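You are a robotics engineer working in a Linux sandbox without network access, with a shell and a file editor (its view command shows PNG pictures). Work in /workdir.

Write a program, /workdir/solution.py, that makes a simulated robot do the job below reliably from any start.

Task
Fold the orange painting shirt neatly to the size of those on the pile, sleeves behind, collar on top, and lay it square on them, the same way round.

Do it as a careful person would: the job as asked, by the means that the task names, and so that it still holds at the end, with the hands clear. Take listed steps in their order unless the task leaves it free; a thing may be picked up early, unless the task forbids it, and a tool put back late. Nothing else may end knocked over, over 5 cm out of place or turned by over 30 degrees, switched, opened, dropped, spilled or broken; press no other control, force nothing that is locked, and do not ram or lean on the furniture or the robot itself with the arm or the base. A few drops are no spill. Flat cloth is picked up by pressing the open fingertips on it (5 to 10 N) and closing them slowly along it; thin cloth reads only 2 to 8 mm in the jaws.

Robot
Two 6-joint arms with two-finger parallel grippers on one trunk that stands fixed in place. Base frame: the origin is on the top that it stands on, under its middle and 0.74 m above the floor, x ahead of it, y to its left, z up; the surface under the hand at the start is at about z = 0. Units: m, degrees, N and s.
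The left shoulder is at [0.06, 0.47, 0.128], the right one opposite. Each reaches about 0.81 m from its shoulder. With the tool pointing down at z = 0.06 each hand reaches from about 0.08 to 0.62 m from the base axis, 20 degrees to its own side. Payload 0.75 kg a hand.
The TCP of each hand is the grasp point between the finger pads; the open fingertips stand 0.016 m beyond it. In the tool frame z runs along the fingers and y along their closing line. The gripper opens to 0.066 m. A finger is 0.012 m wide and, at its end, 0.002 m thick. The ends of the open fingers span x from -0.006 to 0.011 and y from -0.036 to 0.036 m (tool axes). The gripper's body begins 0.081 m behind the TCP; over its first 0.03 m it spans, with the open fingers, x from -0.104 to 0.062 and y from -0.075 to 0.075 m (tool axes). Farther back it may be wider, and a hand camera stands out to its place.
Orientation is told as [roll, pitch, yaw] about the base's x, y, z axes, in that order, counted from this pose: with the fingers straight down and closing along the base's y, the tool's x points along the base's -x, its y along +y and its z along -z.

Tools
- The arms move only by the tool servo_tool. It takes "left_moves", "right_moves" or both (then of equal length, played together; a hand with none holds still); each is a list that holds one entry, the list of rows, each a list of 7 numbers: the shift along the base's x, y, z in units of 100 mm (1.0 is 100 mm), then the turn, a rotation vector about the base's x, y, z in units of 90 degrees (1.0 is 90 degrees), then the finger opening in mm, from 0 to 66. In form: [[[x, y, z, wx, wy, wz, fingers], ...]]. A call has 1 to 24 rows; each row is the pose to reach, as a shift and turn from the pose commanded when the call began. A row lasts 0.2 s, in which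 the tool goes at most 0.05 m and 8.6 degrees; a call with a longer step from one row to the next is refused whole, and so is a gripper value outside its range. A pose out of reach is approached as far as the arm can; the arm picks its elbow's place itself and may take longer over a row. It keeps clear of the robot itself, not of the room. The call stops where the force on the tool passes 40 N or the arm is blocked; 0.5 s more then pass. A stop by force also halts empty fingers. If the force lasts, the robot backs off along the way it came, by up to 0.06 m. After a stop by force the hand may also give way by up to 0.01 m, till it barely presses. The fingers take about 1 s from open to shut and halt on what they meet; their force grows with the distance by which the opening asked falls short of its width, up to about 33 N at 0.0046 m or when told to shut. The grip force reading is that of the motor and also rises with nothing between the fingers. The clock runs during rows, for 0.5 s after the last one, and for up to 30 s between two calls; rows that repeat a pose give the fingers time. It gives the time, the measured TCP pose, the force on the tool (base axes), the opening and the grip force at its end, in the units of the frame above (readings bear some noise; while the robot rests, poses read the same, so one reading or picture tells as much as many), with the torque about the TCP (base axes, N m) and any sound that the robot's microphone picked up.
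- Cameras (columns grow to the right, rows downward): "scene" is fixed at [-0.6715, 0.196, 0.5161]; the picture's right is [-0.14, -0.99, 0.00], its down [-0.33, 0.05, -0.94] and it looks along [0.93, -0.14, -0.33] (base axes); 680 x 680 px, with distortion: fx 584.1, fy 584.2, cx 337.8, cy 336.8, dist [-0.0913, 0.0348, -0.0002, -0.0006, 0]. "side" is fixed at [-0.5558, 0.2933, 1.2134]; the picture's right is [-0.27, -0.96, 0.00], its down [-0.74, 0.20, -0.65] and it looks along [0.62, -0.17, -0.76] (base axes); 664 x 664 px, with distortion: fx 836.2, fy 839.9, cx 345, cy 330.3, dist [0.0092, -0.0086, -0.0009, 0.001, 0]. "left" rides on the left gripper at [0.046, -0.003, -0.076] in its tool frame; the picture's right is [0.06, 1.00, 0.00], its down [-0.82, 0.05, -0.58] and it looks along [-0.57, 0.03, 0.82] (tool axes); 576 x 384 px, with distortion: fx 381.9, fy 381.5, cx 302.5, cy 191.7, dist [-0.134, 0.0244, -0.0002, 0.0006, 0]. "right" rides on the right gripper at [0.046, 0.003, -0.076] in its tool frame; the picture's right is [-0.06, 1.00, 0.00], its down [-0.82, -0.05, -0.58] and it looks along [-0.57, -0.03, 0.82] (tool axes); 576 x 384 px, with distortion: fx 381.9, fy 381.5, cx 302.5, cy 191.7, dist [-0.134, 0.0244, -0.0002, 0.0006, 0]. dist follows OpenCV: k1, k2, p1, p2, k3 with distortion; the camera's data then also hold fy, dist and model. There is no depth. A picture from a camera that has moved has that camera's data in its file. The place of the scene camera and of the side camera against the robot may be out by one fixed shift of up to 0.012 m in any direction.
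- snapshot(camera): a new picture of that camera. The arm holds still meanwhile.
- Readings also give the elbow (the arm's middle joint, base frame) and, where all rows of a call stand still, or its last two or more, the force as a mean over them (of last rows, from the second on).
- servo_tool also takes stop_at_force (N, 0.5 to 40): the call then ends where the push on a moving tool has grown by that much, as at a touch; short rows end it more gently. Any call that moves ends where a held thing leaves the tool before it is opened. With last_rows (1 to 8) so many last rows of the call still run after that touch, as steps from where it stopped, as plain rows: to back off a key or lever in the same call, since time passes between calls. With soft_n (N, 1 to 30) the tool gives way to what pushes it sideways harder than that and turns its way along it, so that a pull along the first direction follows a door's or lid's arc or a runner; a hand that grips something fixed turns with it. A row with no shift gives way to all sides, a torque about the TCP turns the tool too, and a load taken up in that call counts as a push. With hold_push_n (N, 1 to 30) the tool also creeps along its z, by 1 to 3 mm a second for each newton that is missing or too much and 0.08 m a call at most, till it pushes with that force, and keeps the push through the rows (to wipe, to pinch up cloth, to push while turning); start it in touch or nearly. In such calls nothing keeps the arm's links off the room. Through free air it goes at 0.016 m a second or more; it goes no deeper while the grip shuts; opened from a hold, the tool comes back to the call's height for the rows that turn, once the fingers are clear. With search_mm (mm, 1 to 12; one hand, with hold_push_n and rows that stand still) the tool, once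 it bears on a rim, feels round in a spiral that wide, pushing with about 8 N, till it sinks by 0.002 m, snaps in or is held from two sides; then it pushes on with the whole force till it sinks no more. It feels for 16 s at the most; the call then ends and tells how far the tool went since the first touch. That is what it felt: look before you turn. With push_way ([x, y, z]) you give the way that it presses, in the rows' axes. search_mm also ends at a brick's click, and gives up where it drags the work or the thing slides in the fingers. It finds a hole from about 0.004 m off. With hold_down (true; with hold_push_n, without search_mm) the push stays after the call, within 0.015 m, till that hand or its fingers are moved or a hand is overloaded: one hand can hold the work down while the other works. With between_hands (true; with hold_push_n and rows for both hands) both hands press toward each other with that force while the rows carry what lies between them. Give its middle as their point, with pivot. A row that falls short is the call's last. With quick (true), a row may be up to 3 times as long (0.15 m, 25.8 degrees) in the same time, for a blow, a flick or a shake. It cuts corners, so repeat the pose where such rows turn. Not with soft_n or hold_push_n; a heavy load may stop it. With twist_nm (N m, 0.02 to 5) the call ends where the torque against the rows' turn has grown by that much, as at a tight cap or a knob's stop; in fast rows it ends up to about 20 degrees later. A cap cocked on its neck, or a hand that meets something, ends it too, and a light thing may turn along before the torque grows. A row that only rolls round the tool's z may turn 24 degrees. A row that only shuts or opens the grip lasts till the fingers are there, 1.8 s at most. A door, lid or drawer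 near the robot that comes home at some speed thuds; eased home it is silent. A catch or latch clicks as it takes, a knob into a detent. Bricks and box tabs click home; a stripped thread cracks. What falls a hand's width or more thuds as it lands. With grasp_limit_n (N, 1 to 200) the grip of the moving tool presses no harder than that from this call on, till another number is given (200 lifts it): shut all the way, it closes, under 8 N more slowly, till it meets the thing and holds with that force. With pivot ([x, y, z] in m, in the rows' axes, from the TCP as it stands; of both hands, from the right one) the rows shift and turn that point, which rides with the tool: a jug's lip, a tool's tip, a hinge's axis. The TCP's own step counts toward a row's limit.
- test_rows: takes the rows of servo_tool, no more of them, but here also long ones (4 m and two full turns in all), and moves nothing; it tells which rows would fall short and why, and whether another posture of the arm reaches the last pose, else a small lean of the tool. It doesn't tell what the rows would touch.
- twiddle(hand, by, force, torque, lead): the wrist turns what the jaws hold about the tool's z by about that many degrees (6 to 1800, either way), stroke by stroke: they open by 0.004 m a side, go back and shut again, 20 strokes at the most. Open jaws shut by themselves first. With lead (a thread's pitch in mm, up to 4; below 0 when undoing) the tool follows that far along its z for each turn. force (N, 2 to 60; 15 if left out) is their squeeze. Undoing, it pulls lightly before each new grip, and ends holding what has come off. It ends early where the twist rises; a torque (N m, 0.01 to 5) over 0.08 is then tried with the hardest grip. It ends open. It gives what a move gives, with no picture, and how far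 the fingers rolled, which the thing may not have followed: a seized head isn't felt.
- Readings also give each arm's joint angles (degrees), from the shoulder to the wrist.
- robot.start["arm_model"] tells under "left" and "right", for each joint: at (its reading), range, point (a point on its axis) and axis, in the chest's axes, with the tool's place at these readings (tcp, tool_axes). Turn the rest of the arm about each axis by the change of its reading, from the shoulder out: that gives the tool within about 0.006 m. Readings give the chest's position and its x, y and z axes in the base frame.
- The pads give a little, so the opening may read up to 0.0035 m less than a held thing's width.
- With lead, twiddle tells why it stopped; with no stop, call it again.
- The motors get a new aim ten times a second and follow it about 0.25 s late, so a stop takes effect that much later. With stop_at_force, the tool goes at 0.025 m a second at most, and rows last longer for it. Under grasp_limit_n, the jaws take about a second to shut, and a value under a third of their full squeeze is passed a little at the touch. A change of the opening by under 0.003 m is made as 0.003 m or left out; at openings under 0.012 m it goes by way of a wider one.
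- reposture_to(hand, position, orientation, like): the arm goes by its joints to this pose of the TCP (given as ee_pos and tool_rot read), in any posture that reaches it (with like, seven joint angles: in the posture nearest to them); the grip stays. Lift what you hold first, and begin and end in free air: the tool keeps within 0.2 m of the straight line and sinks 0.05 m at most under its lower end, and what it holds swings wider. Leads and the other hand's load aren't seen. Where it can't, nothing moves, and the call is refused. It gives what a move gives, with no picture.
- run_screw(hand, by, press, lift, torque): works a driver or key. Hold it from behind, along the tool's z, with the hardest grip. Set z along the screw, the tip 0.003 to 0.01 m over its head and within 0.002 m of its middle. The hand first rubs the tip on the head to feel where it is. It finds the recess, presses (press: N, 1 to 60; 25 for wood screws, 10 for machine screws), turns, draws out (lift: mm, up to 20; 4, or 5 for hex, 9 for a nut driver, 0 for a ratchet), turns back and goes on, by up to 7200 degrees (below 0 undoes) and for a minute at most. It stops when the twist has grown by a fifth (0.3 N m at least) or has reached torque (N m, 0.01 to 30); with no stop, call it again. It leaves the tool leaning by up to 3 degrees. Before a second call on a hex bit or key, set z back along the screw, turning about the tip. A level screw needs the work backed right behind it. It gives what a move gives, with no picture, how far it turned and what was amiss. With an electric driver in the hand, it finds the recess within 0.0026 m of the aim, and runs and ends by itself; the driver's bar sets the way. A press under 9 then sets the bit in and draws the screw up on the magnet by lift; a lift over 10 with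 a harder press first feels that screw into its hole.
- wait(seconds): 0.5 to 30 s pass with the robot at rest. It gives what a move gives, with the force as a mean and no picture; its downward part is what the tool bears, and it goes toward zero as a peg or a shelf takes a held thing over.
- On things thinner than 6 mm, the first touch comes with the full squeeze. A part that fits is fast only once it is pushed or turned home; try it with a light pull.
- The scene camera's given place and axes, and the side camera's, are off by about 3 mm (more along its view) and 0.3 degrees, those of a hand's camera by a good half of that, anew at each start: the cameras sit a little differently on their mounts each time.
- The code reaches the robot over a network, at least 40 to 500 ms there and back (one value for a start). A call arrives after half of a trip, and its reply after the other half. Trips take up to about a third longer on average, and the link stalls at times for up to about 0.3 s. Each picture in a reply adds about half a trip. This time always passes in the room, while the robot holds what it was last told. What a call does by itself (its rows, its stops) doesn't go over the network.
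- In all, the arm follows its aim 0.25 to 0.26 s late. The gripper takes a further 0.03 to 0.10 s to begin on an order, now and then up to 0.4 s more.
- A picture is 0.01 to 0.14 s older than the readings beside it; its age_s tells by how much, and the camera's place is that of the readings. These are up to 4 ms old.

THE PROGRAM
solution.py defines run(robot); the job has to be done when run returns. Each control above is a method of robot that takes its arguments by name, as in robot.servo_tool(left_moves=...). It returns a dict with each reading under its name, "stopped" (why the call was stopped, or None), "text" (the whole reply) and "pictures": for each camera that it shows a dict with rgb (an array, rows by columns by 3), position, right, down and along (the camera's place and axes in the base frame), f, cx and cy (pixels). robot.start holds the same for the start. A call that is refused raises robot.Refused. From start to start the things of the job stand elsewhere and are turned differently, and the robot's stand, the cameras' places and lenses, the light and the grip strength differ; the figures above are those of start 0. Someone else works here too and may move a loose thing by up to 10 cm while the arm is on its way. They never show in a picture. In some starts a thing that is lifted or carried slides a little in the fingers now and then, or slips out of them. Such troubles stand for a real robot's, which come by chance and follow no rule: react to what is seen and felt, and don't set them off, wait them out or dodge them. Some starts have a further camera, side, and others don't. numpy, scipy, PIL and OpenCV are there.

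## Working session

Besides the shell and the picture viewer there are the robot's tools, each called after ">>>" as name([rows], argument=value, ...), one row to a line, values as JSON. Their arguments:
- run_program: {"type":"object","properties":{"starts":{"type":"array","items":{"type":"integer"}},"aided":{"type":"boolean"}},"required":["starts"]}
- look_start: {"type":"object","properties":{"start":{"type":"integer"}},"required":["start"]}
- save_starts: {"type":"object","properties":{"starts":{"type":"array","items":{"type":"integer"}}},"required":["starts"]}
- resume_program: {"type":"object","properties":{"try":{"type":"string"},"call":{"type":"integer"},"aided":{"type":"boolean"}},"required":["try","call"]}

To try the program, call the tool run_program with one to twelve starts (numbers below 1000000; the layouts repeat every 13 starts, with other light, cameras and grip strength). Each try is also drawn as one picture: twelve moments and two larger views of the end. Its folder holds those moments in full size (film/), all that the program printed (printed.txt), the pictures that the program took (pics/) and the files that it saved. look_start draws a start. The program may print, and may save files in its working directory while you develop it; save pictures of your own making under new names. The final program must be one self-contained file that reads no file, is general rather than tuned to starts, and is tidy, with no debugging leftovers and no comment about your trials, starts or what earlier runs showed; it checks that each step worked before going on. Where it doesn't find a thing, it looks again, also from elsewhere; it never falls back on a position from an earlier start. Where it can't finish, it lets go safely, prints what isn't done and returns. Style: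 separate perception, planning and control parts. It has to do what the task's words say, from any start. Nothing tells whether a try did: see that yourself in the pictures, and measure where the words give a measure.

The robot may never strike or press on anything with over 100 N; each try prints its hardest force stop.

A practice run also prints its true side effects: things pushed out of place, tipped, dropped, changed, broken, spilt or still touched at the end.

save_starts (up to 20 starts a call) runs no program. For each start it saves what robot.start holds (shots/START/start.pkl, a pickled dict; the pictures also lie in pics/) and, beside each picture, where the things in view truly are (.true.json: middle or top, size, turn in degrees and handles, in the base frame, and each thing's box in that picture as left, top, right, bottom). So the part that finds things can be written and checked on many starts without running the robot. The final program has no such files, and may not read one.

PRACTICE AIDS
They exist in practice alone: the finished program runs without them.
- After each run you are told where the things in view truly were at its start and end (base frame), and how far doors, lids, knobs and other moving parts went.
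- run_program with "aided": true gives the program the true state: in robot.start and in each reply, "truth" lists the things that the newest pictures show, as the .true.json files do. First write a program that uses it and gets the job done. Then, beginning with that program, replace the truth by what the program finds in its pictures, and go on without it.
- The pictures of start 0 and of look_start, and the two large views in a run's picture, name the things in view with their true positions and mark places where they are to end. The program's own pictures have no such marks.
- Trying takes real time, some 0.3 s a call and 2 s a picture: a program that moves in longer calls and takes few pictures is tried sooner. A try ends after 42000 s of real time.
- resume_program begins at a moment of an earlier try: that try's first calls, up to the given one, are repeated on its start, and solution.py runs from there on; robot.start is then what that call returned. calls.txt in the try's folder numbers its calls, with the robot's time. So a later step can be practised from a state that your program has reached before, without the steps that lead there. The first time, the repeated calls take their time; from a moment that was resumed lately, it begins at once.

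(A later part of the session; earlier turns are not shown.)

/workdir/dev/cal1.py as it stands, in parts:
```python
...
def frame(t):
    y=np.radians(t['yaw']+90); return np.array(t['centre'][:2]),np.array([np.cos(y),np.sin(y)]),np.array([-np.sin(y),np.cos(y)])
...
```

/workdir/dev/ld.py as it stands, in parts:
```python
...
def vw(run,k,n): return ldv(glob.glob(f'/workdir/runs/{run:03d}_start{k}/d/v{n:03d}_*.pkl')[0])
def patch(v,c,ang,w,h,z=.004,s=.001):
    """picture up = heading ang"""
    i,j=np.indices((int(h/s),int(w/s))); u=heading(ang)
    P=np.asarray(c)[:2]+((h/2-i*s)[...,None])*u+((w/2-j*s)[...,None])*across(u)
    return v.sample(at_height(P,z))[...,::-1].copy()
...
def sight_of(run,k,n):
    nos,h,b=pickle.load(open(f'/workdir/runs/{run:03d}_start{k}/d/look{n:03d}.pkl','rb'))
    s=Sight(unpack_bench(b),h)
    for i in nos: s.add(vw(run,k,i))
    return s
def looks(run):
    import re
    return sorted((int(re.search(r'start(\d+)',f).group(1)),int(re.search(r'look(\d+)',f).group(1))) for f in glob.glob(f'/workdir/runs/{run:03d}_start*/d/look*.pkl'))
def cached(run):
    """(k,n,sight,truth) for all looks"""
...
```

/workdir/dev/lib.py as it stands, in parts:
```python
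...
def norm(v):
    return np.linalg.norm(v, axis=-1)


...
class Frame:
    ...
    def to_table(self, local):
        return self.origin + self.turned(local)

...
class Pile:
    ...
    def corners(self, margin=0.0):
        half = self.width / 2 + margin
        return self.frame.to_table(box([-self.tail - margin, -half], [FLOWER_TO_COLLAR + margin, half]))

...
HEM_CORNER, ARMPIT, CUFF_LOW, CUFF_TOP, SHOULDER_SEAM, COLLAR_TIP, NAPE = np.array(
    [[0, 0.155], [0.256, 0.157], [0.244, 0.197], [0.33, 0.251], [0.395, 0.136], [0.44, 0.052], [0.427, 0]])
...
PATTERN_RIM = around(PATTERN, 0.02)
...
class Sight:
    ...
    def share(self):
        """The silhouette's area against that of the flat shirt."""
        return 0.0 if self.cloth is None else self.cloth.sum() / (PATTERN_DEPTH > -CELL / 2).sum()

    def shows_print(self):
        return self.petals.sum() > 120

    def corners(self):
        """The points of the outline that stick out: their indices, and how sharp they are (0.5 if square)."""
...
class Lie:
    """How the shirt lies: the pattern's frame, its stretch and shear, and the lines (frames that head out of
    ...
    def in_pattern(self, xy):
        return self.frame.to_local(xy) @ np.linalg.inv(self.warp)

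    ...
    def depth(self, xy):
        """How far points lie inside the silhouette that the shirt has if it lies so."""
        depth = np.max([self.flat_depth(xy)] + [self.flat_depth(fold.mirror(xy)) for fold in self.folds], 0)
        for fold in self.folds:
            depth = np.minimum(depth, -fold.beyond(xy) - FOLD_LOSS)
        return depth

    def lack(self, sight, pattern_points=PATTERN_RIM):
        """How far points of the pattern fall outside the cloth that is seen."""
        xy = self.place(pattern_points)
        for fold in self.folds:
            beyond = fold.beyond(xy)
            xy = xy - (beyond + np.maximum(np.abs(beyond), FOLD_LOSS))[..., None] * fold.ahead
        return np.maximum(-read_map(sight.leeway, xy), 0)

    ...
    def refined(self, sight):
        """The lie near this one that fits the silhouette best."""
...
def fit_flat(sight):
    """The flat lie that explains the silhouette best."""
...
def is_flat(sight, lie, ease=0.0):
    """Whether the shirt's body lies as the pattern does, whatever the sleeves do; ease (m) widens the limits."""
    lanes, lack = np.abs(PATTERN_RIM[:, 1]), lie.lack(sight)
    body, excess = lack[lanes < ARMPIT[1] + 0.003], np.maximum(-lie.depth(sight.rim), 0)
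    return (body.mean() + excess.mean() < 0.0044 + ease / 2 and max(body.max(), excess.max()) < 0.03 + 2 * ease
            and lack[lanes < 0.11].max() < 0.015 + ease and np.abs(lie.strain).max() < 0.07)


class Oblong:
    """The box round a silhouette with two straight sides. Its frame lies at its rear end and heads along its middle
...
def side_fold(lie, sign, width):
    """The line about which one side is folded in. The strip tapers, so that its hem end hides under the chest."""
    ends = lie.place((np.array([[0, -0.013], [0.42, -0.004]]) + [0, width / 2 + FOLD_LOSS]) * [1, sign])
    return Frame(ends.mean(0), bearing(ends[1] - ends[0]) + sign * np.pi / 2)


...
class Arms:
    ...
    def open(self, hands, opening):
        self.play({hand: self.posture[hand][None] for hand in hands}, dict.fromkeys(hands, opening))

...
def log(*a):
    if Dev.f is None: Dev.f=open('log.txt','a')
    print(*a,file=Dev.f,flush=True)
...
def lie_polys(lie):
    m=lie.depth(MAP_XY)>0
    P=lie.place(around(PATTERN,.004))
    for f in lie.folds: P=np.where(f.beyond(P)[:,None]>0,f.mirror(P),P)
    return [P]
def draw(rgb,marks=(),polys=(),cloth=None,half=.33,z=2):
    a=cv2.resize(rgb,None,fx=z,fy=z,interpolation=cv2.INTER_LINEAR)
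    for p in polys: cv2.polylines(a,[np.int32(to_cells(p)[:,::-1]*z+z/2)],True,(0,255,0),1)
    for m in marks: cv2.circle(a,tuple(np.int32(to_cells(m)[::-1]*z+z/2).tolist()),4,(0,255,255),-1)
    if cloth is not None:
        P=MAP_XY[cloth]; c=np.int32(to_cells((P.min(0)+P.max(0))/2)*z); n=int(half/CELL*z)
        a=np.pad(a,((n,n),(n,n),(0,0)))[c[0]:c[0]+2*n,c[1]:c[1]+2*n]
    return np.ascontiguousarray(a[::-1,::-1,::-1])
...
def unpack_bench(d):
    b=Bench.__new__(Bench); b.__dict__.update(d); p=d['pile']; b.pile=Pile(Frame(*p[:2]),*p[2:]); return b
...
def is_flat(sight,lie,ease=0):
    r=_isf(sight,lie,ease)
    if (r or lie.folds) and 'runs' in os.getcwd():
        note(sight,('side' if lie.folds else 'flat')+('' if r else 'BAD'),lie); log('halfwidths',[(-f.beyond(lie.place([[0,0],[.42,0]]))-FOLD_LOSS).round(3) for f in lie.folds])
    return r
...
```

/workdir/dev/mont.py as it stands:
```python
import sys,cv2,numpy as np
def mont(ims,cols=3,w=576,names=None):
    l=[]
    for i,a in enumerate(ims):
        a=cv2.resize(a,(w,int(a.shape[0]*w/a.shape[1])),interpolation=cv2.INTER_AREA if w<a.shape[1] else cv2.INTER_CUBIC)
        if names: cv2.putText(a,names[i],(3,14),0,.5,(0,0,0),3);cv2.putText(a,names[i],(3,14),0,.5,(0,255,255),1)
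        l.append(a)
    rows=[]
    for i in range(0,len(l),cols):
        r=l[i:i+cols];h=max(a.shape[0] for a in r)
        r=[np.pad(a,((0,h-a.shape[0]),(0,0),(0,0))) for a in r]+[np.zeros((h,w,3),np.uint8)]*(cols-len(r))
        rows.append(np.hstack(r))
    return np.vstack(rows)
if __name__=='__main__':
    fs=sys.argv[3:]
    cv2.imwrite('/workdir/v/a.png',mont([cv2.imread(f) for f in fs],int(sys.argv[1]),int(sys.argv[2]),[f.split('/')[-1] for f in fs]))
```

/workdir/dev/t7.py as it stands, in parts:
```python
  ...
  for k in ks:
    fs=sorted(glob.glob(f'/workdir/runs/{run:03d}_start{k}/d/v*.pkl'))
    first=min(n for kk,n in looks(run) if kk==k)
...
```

View /workdir/v/a.png

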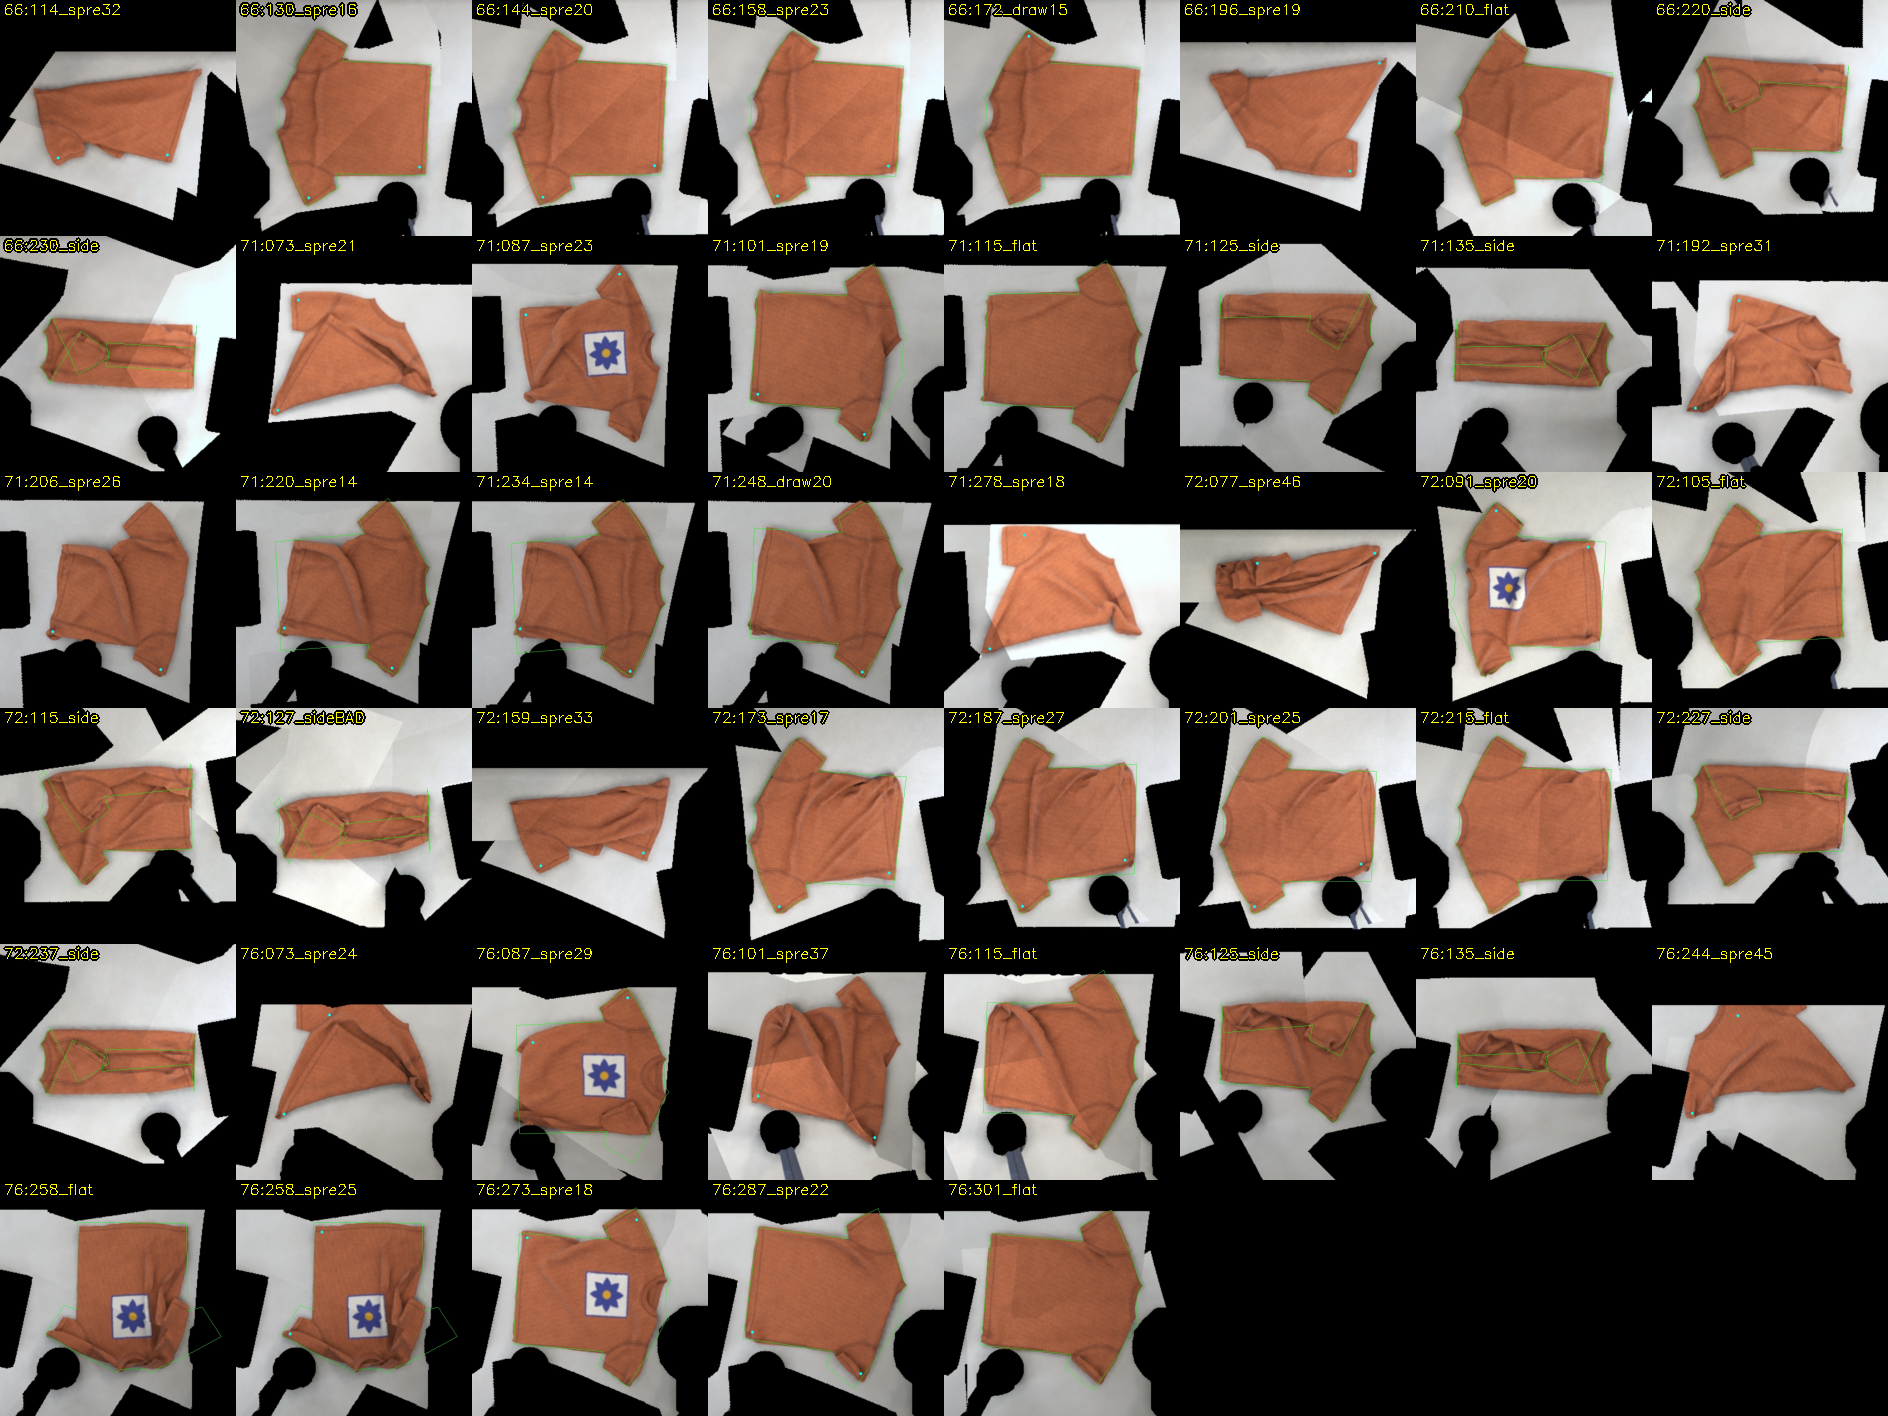

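```bash
cd /workdir/dev; cat > t14.py <<'E'
from ld import *
import re,lib
lib.log=lambda *a:None
out=[]
for run in map(int,sys.argv[1:]):
  cur=None
  for k,n,s,t in cached(run):
    g=glob.glob(f'/workdir/runs/{run:03d}_start{k}/m{n:03d}_*')
    names=[x.split('_')[-1][:4] for x in g]
    if s.cloth is None or not set(names)&{'spre','flat','draw','stre'}: continue
    if k!=cur: print(f'\n{run}:{k}',end=' '); cur=k
    if s.share()<.75: print('.',end=' '); continue
    lie=fit_flat(s); lack=lie.lack(s); R=PATTERN_RIM; near=np.sign(lie.frame.ahead[1])
    col=lack[(np.abs(R[:,1])<.11)&(R[:,0]>.3)].max(); hn=lack[(R[:,0]<.1)&(R[:,1]*near>0)].max(); hf=lack[(R[:,0]<.1)&(R[:,1]*near<0)].max()
    tw=''
    if t:
        C=lie.in_pattern(np.array(t['own_corners'])[:2,:2]); C=C[np.argsort(-C[:,1]*near)]; tw=[int(1e3*norm(np.abs(c)-HEM_CORNER)) for c in C]
    out.append((run,k,n,lie.frame.origin,lie.frame.angle,lie.strain,s.shows_print(),is_flat(s,lie),col,hn,hf,tw))
    print(f"[{n}{'P' if s.shows_print() else ''}{'FLAT' if is_flat(s,lie) else ''} c{col*1e3:.0f} h{hn*1e3:.0f}/{hf*1e3:.0f} t{'/'.join(map(str,tw))}]",end=' ')
pickle.dump(out,open(f'/tmp/t14_{sys.argv[1]}.pkl','wb'))
E
(./py t14.py 22 20 > /tmp/a.txt &  ./py t14.py 21 17 > /tmp/b.txt; wait); cat /tmp/a.txt /tmp/b.txt | cut -c1-420
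```

```text
22:65 . . . . [93FLAT c10 h4/14 t4/41] . [125 c22 h7/8 t5/19] [139 c19 h4/19 t2/34] [153 c31 h9/20 t6/43] [167 c21 h12/23 t12/46] . . [207 c15 h11/20 t16/35] [219 c111 h5/11 t9/27] [231 c96 h9/19 t12/45] [243 c48 h7/17 t13/40] . . 
22:66 . . . . . . . [130 c17 h4/7 t12/8] [144 c17 h7/8 t20/5] [158 c17 h10/8 t28/4] [172 c18 h7/8 t23/4] . . [210FLAT c7 h16/12 t35/18] . . . 
22:67 . . . . [97P c30 h6/1 t9/4] [111FLAT c4 h2/0 t15/12] . . . . [249P c75 h14/24 t26/32] [263FLAT c7 h3/0 t22/11] 
22:68 . . . . [91PFLAT c5 h21/21 t26/38] [105FLAT c4 h6/9 t14/30] . . . . . . . [243P c9 h20/24 t30/32] [257FLAT c5 h15/6 t38/14] 
22:69 . . . . . . . [126FLAT c6 h16/4 t47/9] . . . . . . 
22:70 . . . . . [105 c5 h34/13 t39/25] [119 c6 h18/13 t14/29] [133 c8 h16/44 t75/121] [147 c15 h21/49 t50/104] . . [189P c57 h4/31 t49/33] [203FLAT c8 h7/3 t28/23] . . . 
22:71 . . . . [87P c30 h49/24 t54/28] [101 c59 h6/4 t16/6] [115FLAT c6 h12/7 t16/20] . . . [206 c41 h47/58 t105/62] [220 c5 h44/50 t93/53] [234 c4 h46/44 t87/47] [248 c10 h13/33 t35/44] . . 
22:72 . . . . [91P c53 h18/32 t43/35] [105FLAT c5 h3/12 t32/21] . . . [173 c10 h22/24 t48/23] [187 c16 h22/22 t33/21] [201 c7 h31/17 t42/15] [215FLAT c8 h23/14 t30/9] 
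22:74 . . . . [95P c7 h23/49 t40/70] [109FLAT c5 h5/7 t44/25] . . . . . . [276P c56 h4/10 t10/19] [290 c30 h2/9 t18/7] 
22:75 . . . . [121 c16 h7/12 t28/11] [135 c21 h5/5 t22/3] [149 c16 h2/4 t15/2] [163 c17 h1/3 t12/3] . . [201P c7 h9/30 t18/63] [215 c7 h20/24 t61/22] [229 c3 h26/17 t62/15] [243FLAT c3 h13/14 t44/11] . . 
22:76 . . . . [87P c6 h11/45 t49/94] [101 c49 h40/47 t93/84] [115FLAT c3 h27/24 t61/34] . . . . . [258P c12 h10/7 t19/15] [273P c23 h4/10 t20/19] [287 c40 h9/1 t25/4] [301FLAT c7 h8/1 t20/5] 
22:77 . . . . [87P c30 h10/6 t30/5] [101FLAT c1 h5/1 t5/19] . . . . . . 
20:39 . . . . . . . . . . . . [197 c63 h11/38 t10/44] [211PFLAT c8 h8/8 t13/20] [225FLAT c4 h15/14 t44/14] 
20:40 . . . . . . . . . [184PFLAT c6 h11/7 t35/9] . . [228P c17 h10/6 t32/22] [242P c38 h24/37 t51/81] [256 c17 h28/37 t65/39] [270 c3 h37/45 t71/44] [284 c7 h44/42 t80/42] [298P c39 h38/22 t69/45] [312 c4 h22/29 t69/31] [326 c2 h24/31 t69/29] 
20:41 . . . . [89P c66 h4/1 t11/7] [103FLAT c6 h18/1 t29/6] . . . . . . . . . . 
20:42 . . . . [91 c3 h32/79 t40/148] [105FLAT c4 h7/12 t39/17] . . . . [236PFLAT c2 h7/10 t18/12] [250FLAT c3 h19/7 t39/10] 
20:43 . . . . [99PFLAT c9 h11/8 t24/8] [113FLAT c8 h22/5 t45/22] [127 c55 h20/94 t331/475] . . . . [195P c5 h54/58 t113/95] [209 c61 h77/6 t398/315] [223 c5 h46/53 t77/113] [237 c49 h44/86 t341/451] [251P c4 h19/82 t90/87] [263 c10 h41/26 t58/49] 
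20:44 . . . . . . . . [159P c6 h34/27 t49/33] [173FLAT c4 h14/21 t28/57] [185FLAT c3 h19/22 t25/66] [197FLAT c5 h13/12 t16/35] [211PFLAT c6 h25/18 t37/17] [223FLAT c5 h7/26 t27/75] [237FLAT c6 h9/5 t20/22] [251FLAT c6 h23/3 t27/23] 
20:45 . . . . [91 c36 h26/11 t39/26] [105 c15 h14/2 t19/13] [119FLAT c4 h23/9 t36/23] [135 c5 h67/19 t100/50] [149FLAT c7 h24/11 t45/32] . . . . . 
20:46 . . . . [95P c5 h4/16 t13/58] [109 c4 h11/38 t48/42] [123 c6 h24/43 t48/46] [137 c4 h20/39 t45/44] [151PFLAT c3 h17/9 t22/40] [165 c1 h22/37 t67/37] [179FLAT c3 h5/18 t33/22] . . . . . 
20:48 . . . . [91FLAT c5 h2/4 t9/7] . . . . . . . . . . . . . 
20:49 . . . . [177 c3 h34/47 t39/58] [191FLAT c6 h1/2 t15/12] . . . . . [327PFLAT c8 h6/24 t16/26] [341 c52 h5/1 t23/10] [355FLAT c4 h5/0 t13/5] 
20:50 . . . . [87P c4 h20/14 t55/28] [101 c43 h16/26 t42/37] [115FLAT c5 h3/0 t13/3] . . . . . . 
20:51 . . . . [87P c32 h9/83 t337/444] [98P c34 h10/80 t335/443] [109P c33 h10/80 t336/443] [118P c33 h9/81 t335/443] [127P c33 h10/81 t334/443] [138P c33 h9/81 t336/443] [149P c33 h10/81 t336/443] [160P c33 h10/80 t336/443] [171P c32 h10/81 t335/443] [180P c33 h9/82 t336/444] [191P c33 h9/81 t335/443] [202P c33 h10/80 t335/443] [213P c34 h10/81 t336/443] [224P c33 h10/81 t335/443] [235P c32 h9/81 t335/443] 
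21:52 . . . . [93P c11 h17/37 t26/47] [107 c5 h14/30 t45/28] [121FLAT c3 h15/23 t47/20] . . . . . . . . . . . . 
21:53 . . . . . . . . . . [169PFLAT c3 h8/11 t20/14] [183FLAT c6 h9/10 t30/12] 
21:54 . . . . [89P c41 h31/8 t54/11] [103FLAT c4 h6/9 t21/20] 
21:55 . . . . . . . . [151FLAT c3 h1/3 t2/13] . . . . . . . [295PFLAT c5 h1/2 t5/5] [309 c17 h1/6 t15/11] [323FLAT c5 h1/8 t11/13] . . . 
21:56 . . . . [91P c67 h3/2 t12/5] [103P c68 h2/7 t10/10] [117FLAT c5 h5/3 t21/9] . . . . . . [266 c15 h9/5 t11/0] . . . [351P c75 h14/90 t317/240] . . . 
21:57 . . . . . . . . . . . . . . . . . . . . . . . . . . . . . 
21:58 . . . . [85P c18 h5/0 t8/6] [99FLAT c3 h3/2 t15/6] 
21:59 . . . . [91PFLAT c4 h6/3 t15/12] [105FLAT c2 h6/4 t17/9] 
21:61 . . . . [91P c9 h7/20 t22/50] [105 c8 h8/19 t41/21] [117FLAT c4 h3/15 t40/20] . . . . [231 c17 h3/20 t24/24] [243 c16 h0/13 t21/21] [257 c18 h14/6 t27/6] [271 c22 h12/8 t22/13] [285 c22 h5/10 t25/11] . . . . . . . . . . . . . 
21:62 . . . . . . [203PFLAT c8 h0/1 t6/1] [217 c46 h4/1 t21/3] [231 c33 h5/2 t15/4] [245FLAT c4 h4/2 t18/3] 
21:63 . . . . [89P c7 h33/26 t57/32] [103FLAT c3 h9/3 t26/8] . . . . . . . . [268FLAT c5 h8/4 t14/5] . . . . . . 
21:64 . . . . . . . . . . . . . . . . . . . . . [284P c55 h14/3 t26/3] [298FLAT c5 h8/3 t33/25] . 
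17:26 . . . . . . . . . . . . . . [221 c20 h7/22 t350/486] . . . . . . . 
17:27 . . . . . . [119 c5 h25/11 t37/19] [133FLAT c5 h20/5 t38/9] . . . . [233PFLAT c4 h12/13 t29/16] [247 c32 h12/4 t40/5] [263FLAT c4 h28/4 t45/5] 
17:28 . . . 
17:29 . . . . [91PFLAT c7 h6/4 t0/6] [105FLAT c6 h11/3 t25/2] . . . . . . . . . . . . . . . . 
17:30 . . . . [93PFLAT c3 h3/4 t16/15] [107FLAT c3 h10/3 t21/12] . . . . . . . . . . . . . 
17:31 . . . . . . . . . . . [170P c36 h20/87 t316/436] . . . . . [238PFLAT c7 h14/19 t34/38] [250FLAT c6 h2/7 t21/18] [262FLAT c9 h3/7 t28/16] 
17:32 . . . 
17:33 . . . . . . [115FLAT c3 h6/4 t8/3] . . . . [214FLAT c9 h5/5 t8/2] 
17:35 . . . . . . . . [173PFLAT c8 h11/14 t13/24] [187FLAT c5 h4/10 t33/14] . . . . . . . . . . . . 
17:36 . . . . . . [145P c15 h4/6 t17/6] [161 c49 h7/7 t36/13] [175FLAT c2 h18/3 t42/5] . . . [284P c106 h3/0 t16/14] . [308P c106 h1/1 t17/13] . 
17:37 . . . 
17:38 . . . . [87FLAT c7 h7/6 t16/6] . [119FLAT c3 h10/1 t15/2] . . . . . . . . . . . . . . . 
```

```bash
cd /workdir/dev; cat > t8.py <<'E'
from ld import *
import re,lib
lib.log=lambda *a:None
ims=[];names=[]
for run in map(int,sys.argv[1:]):
  L={(k,n):(s,t) for k,n,s,t in cached(run) if glob.glob(f'/workdir/runs/{run:03d}_start{k}/m{n:03d}_[fs][li][ad][te]*')}
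  lie=None
  for (k,n),(s,t) in sorted(L.items(),key=lambda e:e[0]):
    name=glob.glob(f'/workdir/runs/{run:03d}_start{k}/m{n:03d}_[fs][li][ad][te]*')[0].split('_')[-1]
    if name.startswith('flat'): lie=fit_flat(s); signs=list(np.sign(lie.frame.ahead[1])*np.array([-1,1]))
    else: lie=Lie(lie.frame,lie.folds+[side_fold(lie,signs.pop(0),s.bench.pile.width)],lie.strain).refined(s).refined(s)
    if s.shows_print(): continue
    lanes,lack=np.abs(PATTERN_RIM[:,1]),lie.lack(s); body,ex=lack[lanes<.16],np.maximum(-lie.depth(s.rim),0)
    print(('\n%d:%d '%(run,k) if not lie.folds else '| ')+str(n),'BAD'*('BAD' in name),f'{(body.mean()+ex.mean())*1e3:.1f} {body.max()*1e3:.0f} {ex.max()*1e3:.0f} {lack[lanes<.11].max()*1e3:.0f}',(100*lie.strain).round().astype(int),'z',t and int(1e3*t['top_z']),end=' ')
    if len(lie.folds)==2: o=Oblong(s,lie.frame.angle); print(f'L{o.length:.3f} W{o.width:.3f} b{o.bulge:.3f}',end='')
    if 'BAD' in name and run==22: ims.append(draw(s.rgb,(),lie_polys(lie),s.cloth,.28,2)); names.append(f'{k}:{n}')
if ims: cv2.imwrite('/workdir/v/a.png',mont(ims,4,470,names))
E
(python3 t8.py 21 > /tmp/b.txt & ./py t8.py 22 > /tmp/a.txt; wait); cat /tmp/a.txt /tmp/b.txt | sed 's/  */ /g'
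```

```text
22:65 93 3.0 14 5 10 [-3 -1 6] z 28 | 103 BAD 3.0 29 6 29 [-2 0 5] z 36 
22:66 210 2.8 16 6 7 [-3 -1 1] z 18 | 220 1.9 12 5 12 [-3 0 3] z 32 | 230 1.4 11 4 11 [-3 0 0] z 32 L0.428 W0.179 b0.003
22:67 111 1.2 4 6 4 [-2 0 4] z 38 | 121 0.7 3 4 2 [-1 0 3] z 38 | 131 0.7 3 4 3 [-1 0 0] z 37 L0.436 W0.168 b0.002
22:67 263 1.4 7 7 7 [-2 0 1] z 25 | 273 0.9 7 5 2 [-2 0 0] z 33 | 283 1.4 9 5 9 [-2 0 1] z 27 L0.431 W0.177 b0.003
22:68 105 2.1 9 8 6 [-2 0 3] z 20 | 115 1.8 13 7 13 [-2 0 5] z 35 | 125 1.8 16 6 16 [-1 0 0] z 32 L0.432 W0.185 b0.006
22:68 257 1.9 15 9 5 [-2 -1 2] z 31 | 267 1.0 11 6 5 [-2 0 3] z 35 | 277 0.7 4 3 4 [-1 0 0] z 34 L0.434 W0.178 b0.003
22:69 126 2.0 16 7 6 [-2 -1 5] z 22 | 136 1.9 25 4 5 [-2 0 5] z 28 | 146 1.4 8 4 8 [-2 0 1] z 34 L0.431 W0.179 b0.005
22:70 203 1.4 8 9 8 [-3 -1 2] z 36 | 213 1.8 13 12 13 [-3 0 1] z 38 | 223 BAD 2.8 32 6 23 [-3 0 -1] z 38 L0.424 W0.188 b0.002
22:71 115 2.8 12 11 6 [-1 1 3] z 21 | 125 2.0 12 5 12 [-1 0 0] z 32 | 135 1.0 9 3 9 [-1 0 0] z 32 L0.437 W0.176 b0.004
22:72 105 2.7 12 10 5 [-6 -3 5] z 25 | 115 3.5 19 12 19 [-3 0 -1] z 39 | 127 BAD 4.5 26 5 26 [-2 0 0] z 39 L0.404 W0.174 b0.022
22:72 215 3.2 23 6 8 [-2 0 3] z 22 | 227 1.6 14 4 7 [-2 0 7] z 26 | 237 1.0 9 3 9 [-2 0 0] z 30 L0.434 W0.177 b0.002
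22:74 109 3.5 20 22 5 [-6 -2 4] z 26 | 119 2.7 12 9 9 [-4 0 0] z 38 | 129 1.7 9 7 9 [-4 0 1] z 40 L0.418 W0.187 b0.004
22:75 243 3.1 14 8 3 [-2 -2 4] z 25 | 251 1.1 7 4 4 [-2 0 6] z 37 | 263 1.1 10 5 10 [-1 0 0] z 35 L0.438 W0.171 b0.004
22:76 115 4.4 27 10 3 [-2 -1 2] z 39 | 125 1.5 9 6 6 [-2 0 -3] z 43 | 135 1.1 9 4 9 [-2 0 0] z 41 L0.429 W0.171 b0.006
22:76 301 2.0 8 7 7 [-1 1 0] z 24 
22:77 101 3.5 20 19 1 [-2 -2 0] z 34 | 111 BAD 5.5 30 12 29 [0 0 3] z 33 
21:52 121 3.4 23 8 6 [-2 -1 4] z 32 | 129 1.2 7 6 6 [-2 0 6] z 33 | 141 0.8 4 3 4 [-1 0 0] z 33 L0.441 W0.177 b0.002
21:53 183 2.6 10 7 6 [-2 0 5] z 24 | 193 2.2 12 4 12 [-2 0 5] z 34 | 203 1.2 13 4 13 [-2 0 1] z 38 L0.432 W0.183 b0.002
21:54 103 1.6 9 5 4 [-3 -1 3] z 29 | 113 1.4 10 4 10 [-3 -1 2] z 40 | 121 1.2 10 4 10 [-2 0 0] z 40 L0.431 W0.175 b0.002
21:55 151 1.3 3 4 3 [-2 1 1] z 17 | 161 0.9 3 5 3 [-2 0 2] z 32 | 171 0.8 2 3 2 [-1 0 0] z 31 L0.439 W0.181 b0.002
21:55 323 2.3 8 10 5 [-3 0 2] z 19 | 333 1.6 5 7 5 [-2 0 1] z 28 | 343 0.8 5 3 5 [-2 0 -1] z 27 L0.435 W0.191 b0.003
21:56 117 1.7 8 6 5 [-3 0 3] z 22 | 139 0.9 6 4 4 [-3 0 3] z 24 | 157 0.7 4 2 4 [-2 0 0] z 29 L0.431 W0.167 b0.003
21:56 266 3.1 15 5 15 [-3 1 5] z 27 | 274 2.9 15 4 15 [-3 0 5] z 26 | 284 1.9 13 4 13 [-3 0 1] z 29 L0.421 W0.181 b0.002
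21:58 99 1.1 3 9 3 [-3 0 2] z 25 | 109 1.2 7 6 7 [-2 0 2] z 41 | 119 1.1 13 3 13 [-2 0 0] z 41 L0.429 W0.184 b0.003
21:59 105 1.3 6 9 2 [-3 0 5] z 22 | 115 1.3 8 7 8 [-3 0 2] z 31 | 125 0.9 11 4 11 [-2 0 0] z 33 L0.432 W0.188 b0.005
21:61 117 3.3 15 11 10 [-2 -2 6] z 27 | 127 1.9 9 7 9 [-1 0 5] z 36 | 137 1.2 7 5 4 [-1 0 0] z 36 L0.438 W0.181 b0.002
21:62 245 1.5 4 6 4 [0 1 2] z 17 | 255 1.1 5 4 5 [0 0 4] z 26 | 265 0.6 2 3 2 [0 0 1] z 26 L0.442 W0.185 b0.002
21:63 103 1.3 9 5 3 [-3 0 0] z 24 | 113 1.0 5 5 4 [-2 0 0] z 30 | 143 0.8 3 3 3 [-2 0 0] z 35 L0.435 W0.177 b0.003
21:63 268 2.7 8 9 6 [-3 0 5] z 26 | 278 1.5 4 6 4 [-3 0 1] z 30 
21:64 298 2.0 12 9 5 [-4 -4 -2] z 26 | 308 2.5 20 8 20 [-2 0 3] z 31 | 318 1.5 7 6 7 [-2 0 -1] z 36 L0.425 W0.165 b0.006
```

View /workdir/v/a.png

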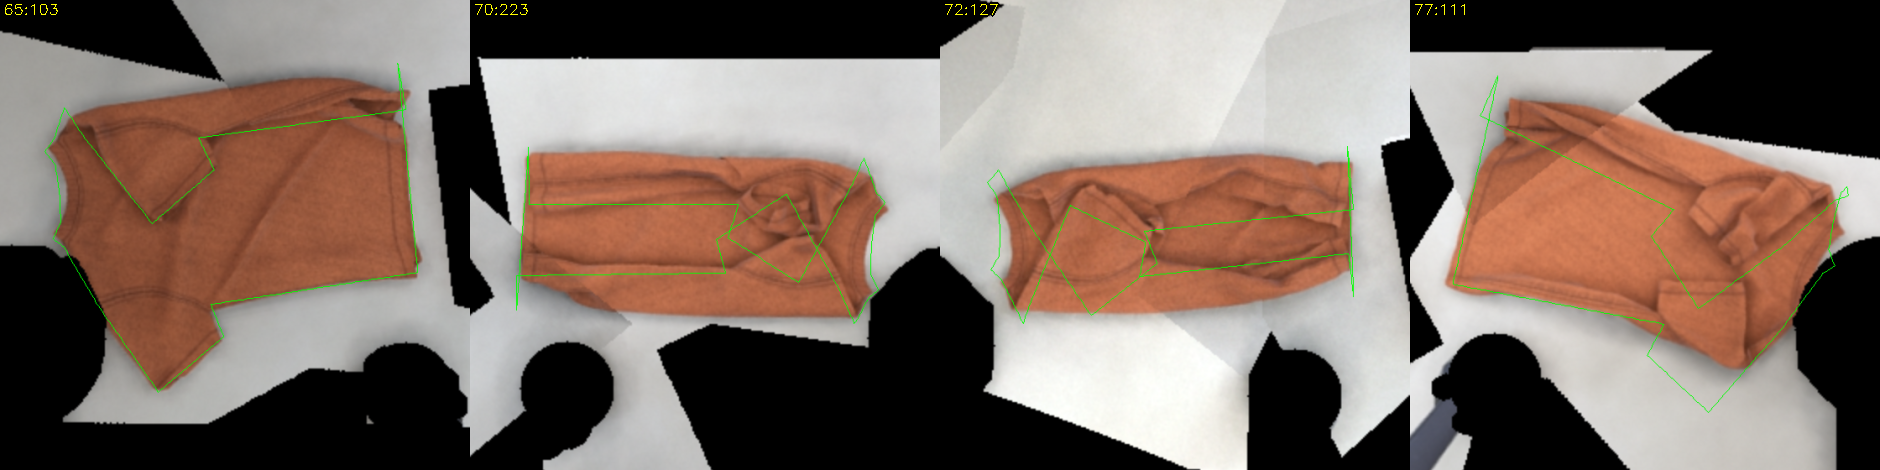

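```bash
cd /workdir/dev; cat > t15.py <<'E'
from ld import *
import re,lib
lib.log=lambda *a:None
s=sight_of(22,75,[n for k,n in looks(22) if k==75][-3]); print(s.share(),[n for k,n in looks(22) if k==75][-4:])
ims=[draw(s.rgb,(),[s.outline,s.bench.pile.corners()],s.cloth,.2,2)];names=['75']
cases=[]
for run in (17,20,21,22):
  for f in sorted(glob.glob(f'/workdir/runs/{run:03d}_start*/m*_piled.jpg')):
    k=int(re.search(r'start(\d+)',f).group(1)); n=int(re.search(r'/m(\d+)',f).group(1)); v=vw(run,k,n)
    m=max(x for kk,x in looks(run) if kk==k and x<n); b=unpack_bench(pickle.load(open(f'/workdir/runs/{run:03d}_start{k}/d/look{m:03d}.pkl','rb'))[2])
    ns=sorted(int(g.split('/v')[-1][:3]) for g in glob.glob(f'/workdir/runs/{run:03d}_start{k}/d/v*.pkl')); n0=max(x for x in ns if x<n)
    cases.append((run,k,n,m,n0))
    p=b.pile; a=patch(v,p.frame.to_table([.1,0]),p.frame.angle,.24,.24,p.height+.018,.0008)[...,2].astype(np.float32)
    g=np.log(a+5); g=cv2.GaussianBlur(g,(0,0),1.2)-cv2.GaussianBlur(g,(0,0),8)
    ims.append(np.repeat(np.clip(128+g*700,0,255).astype(np.uint8)[...,None],3,-1)); names.append(f'{run}:{k}')
pickle.dump(cases,open('/tmp/piled.pkl','wb'))
cv2.imwrite('/workdir/v/a.png',mont(ims,7,270,names))
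E
./py t15.py
```

```text
0.1314574275606924 [289, 302, 308, 319]
```

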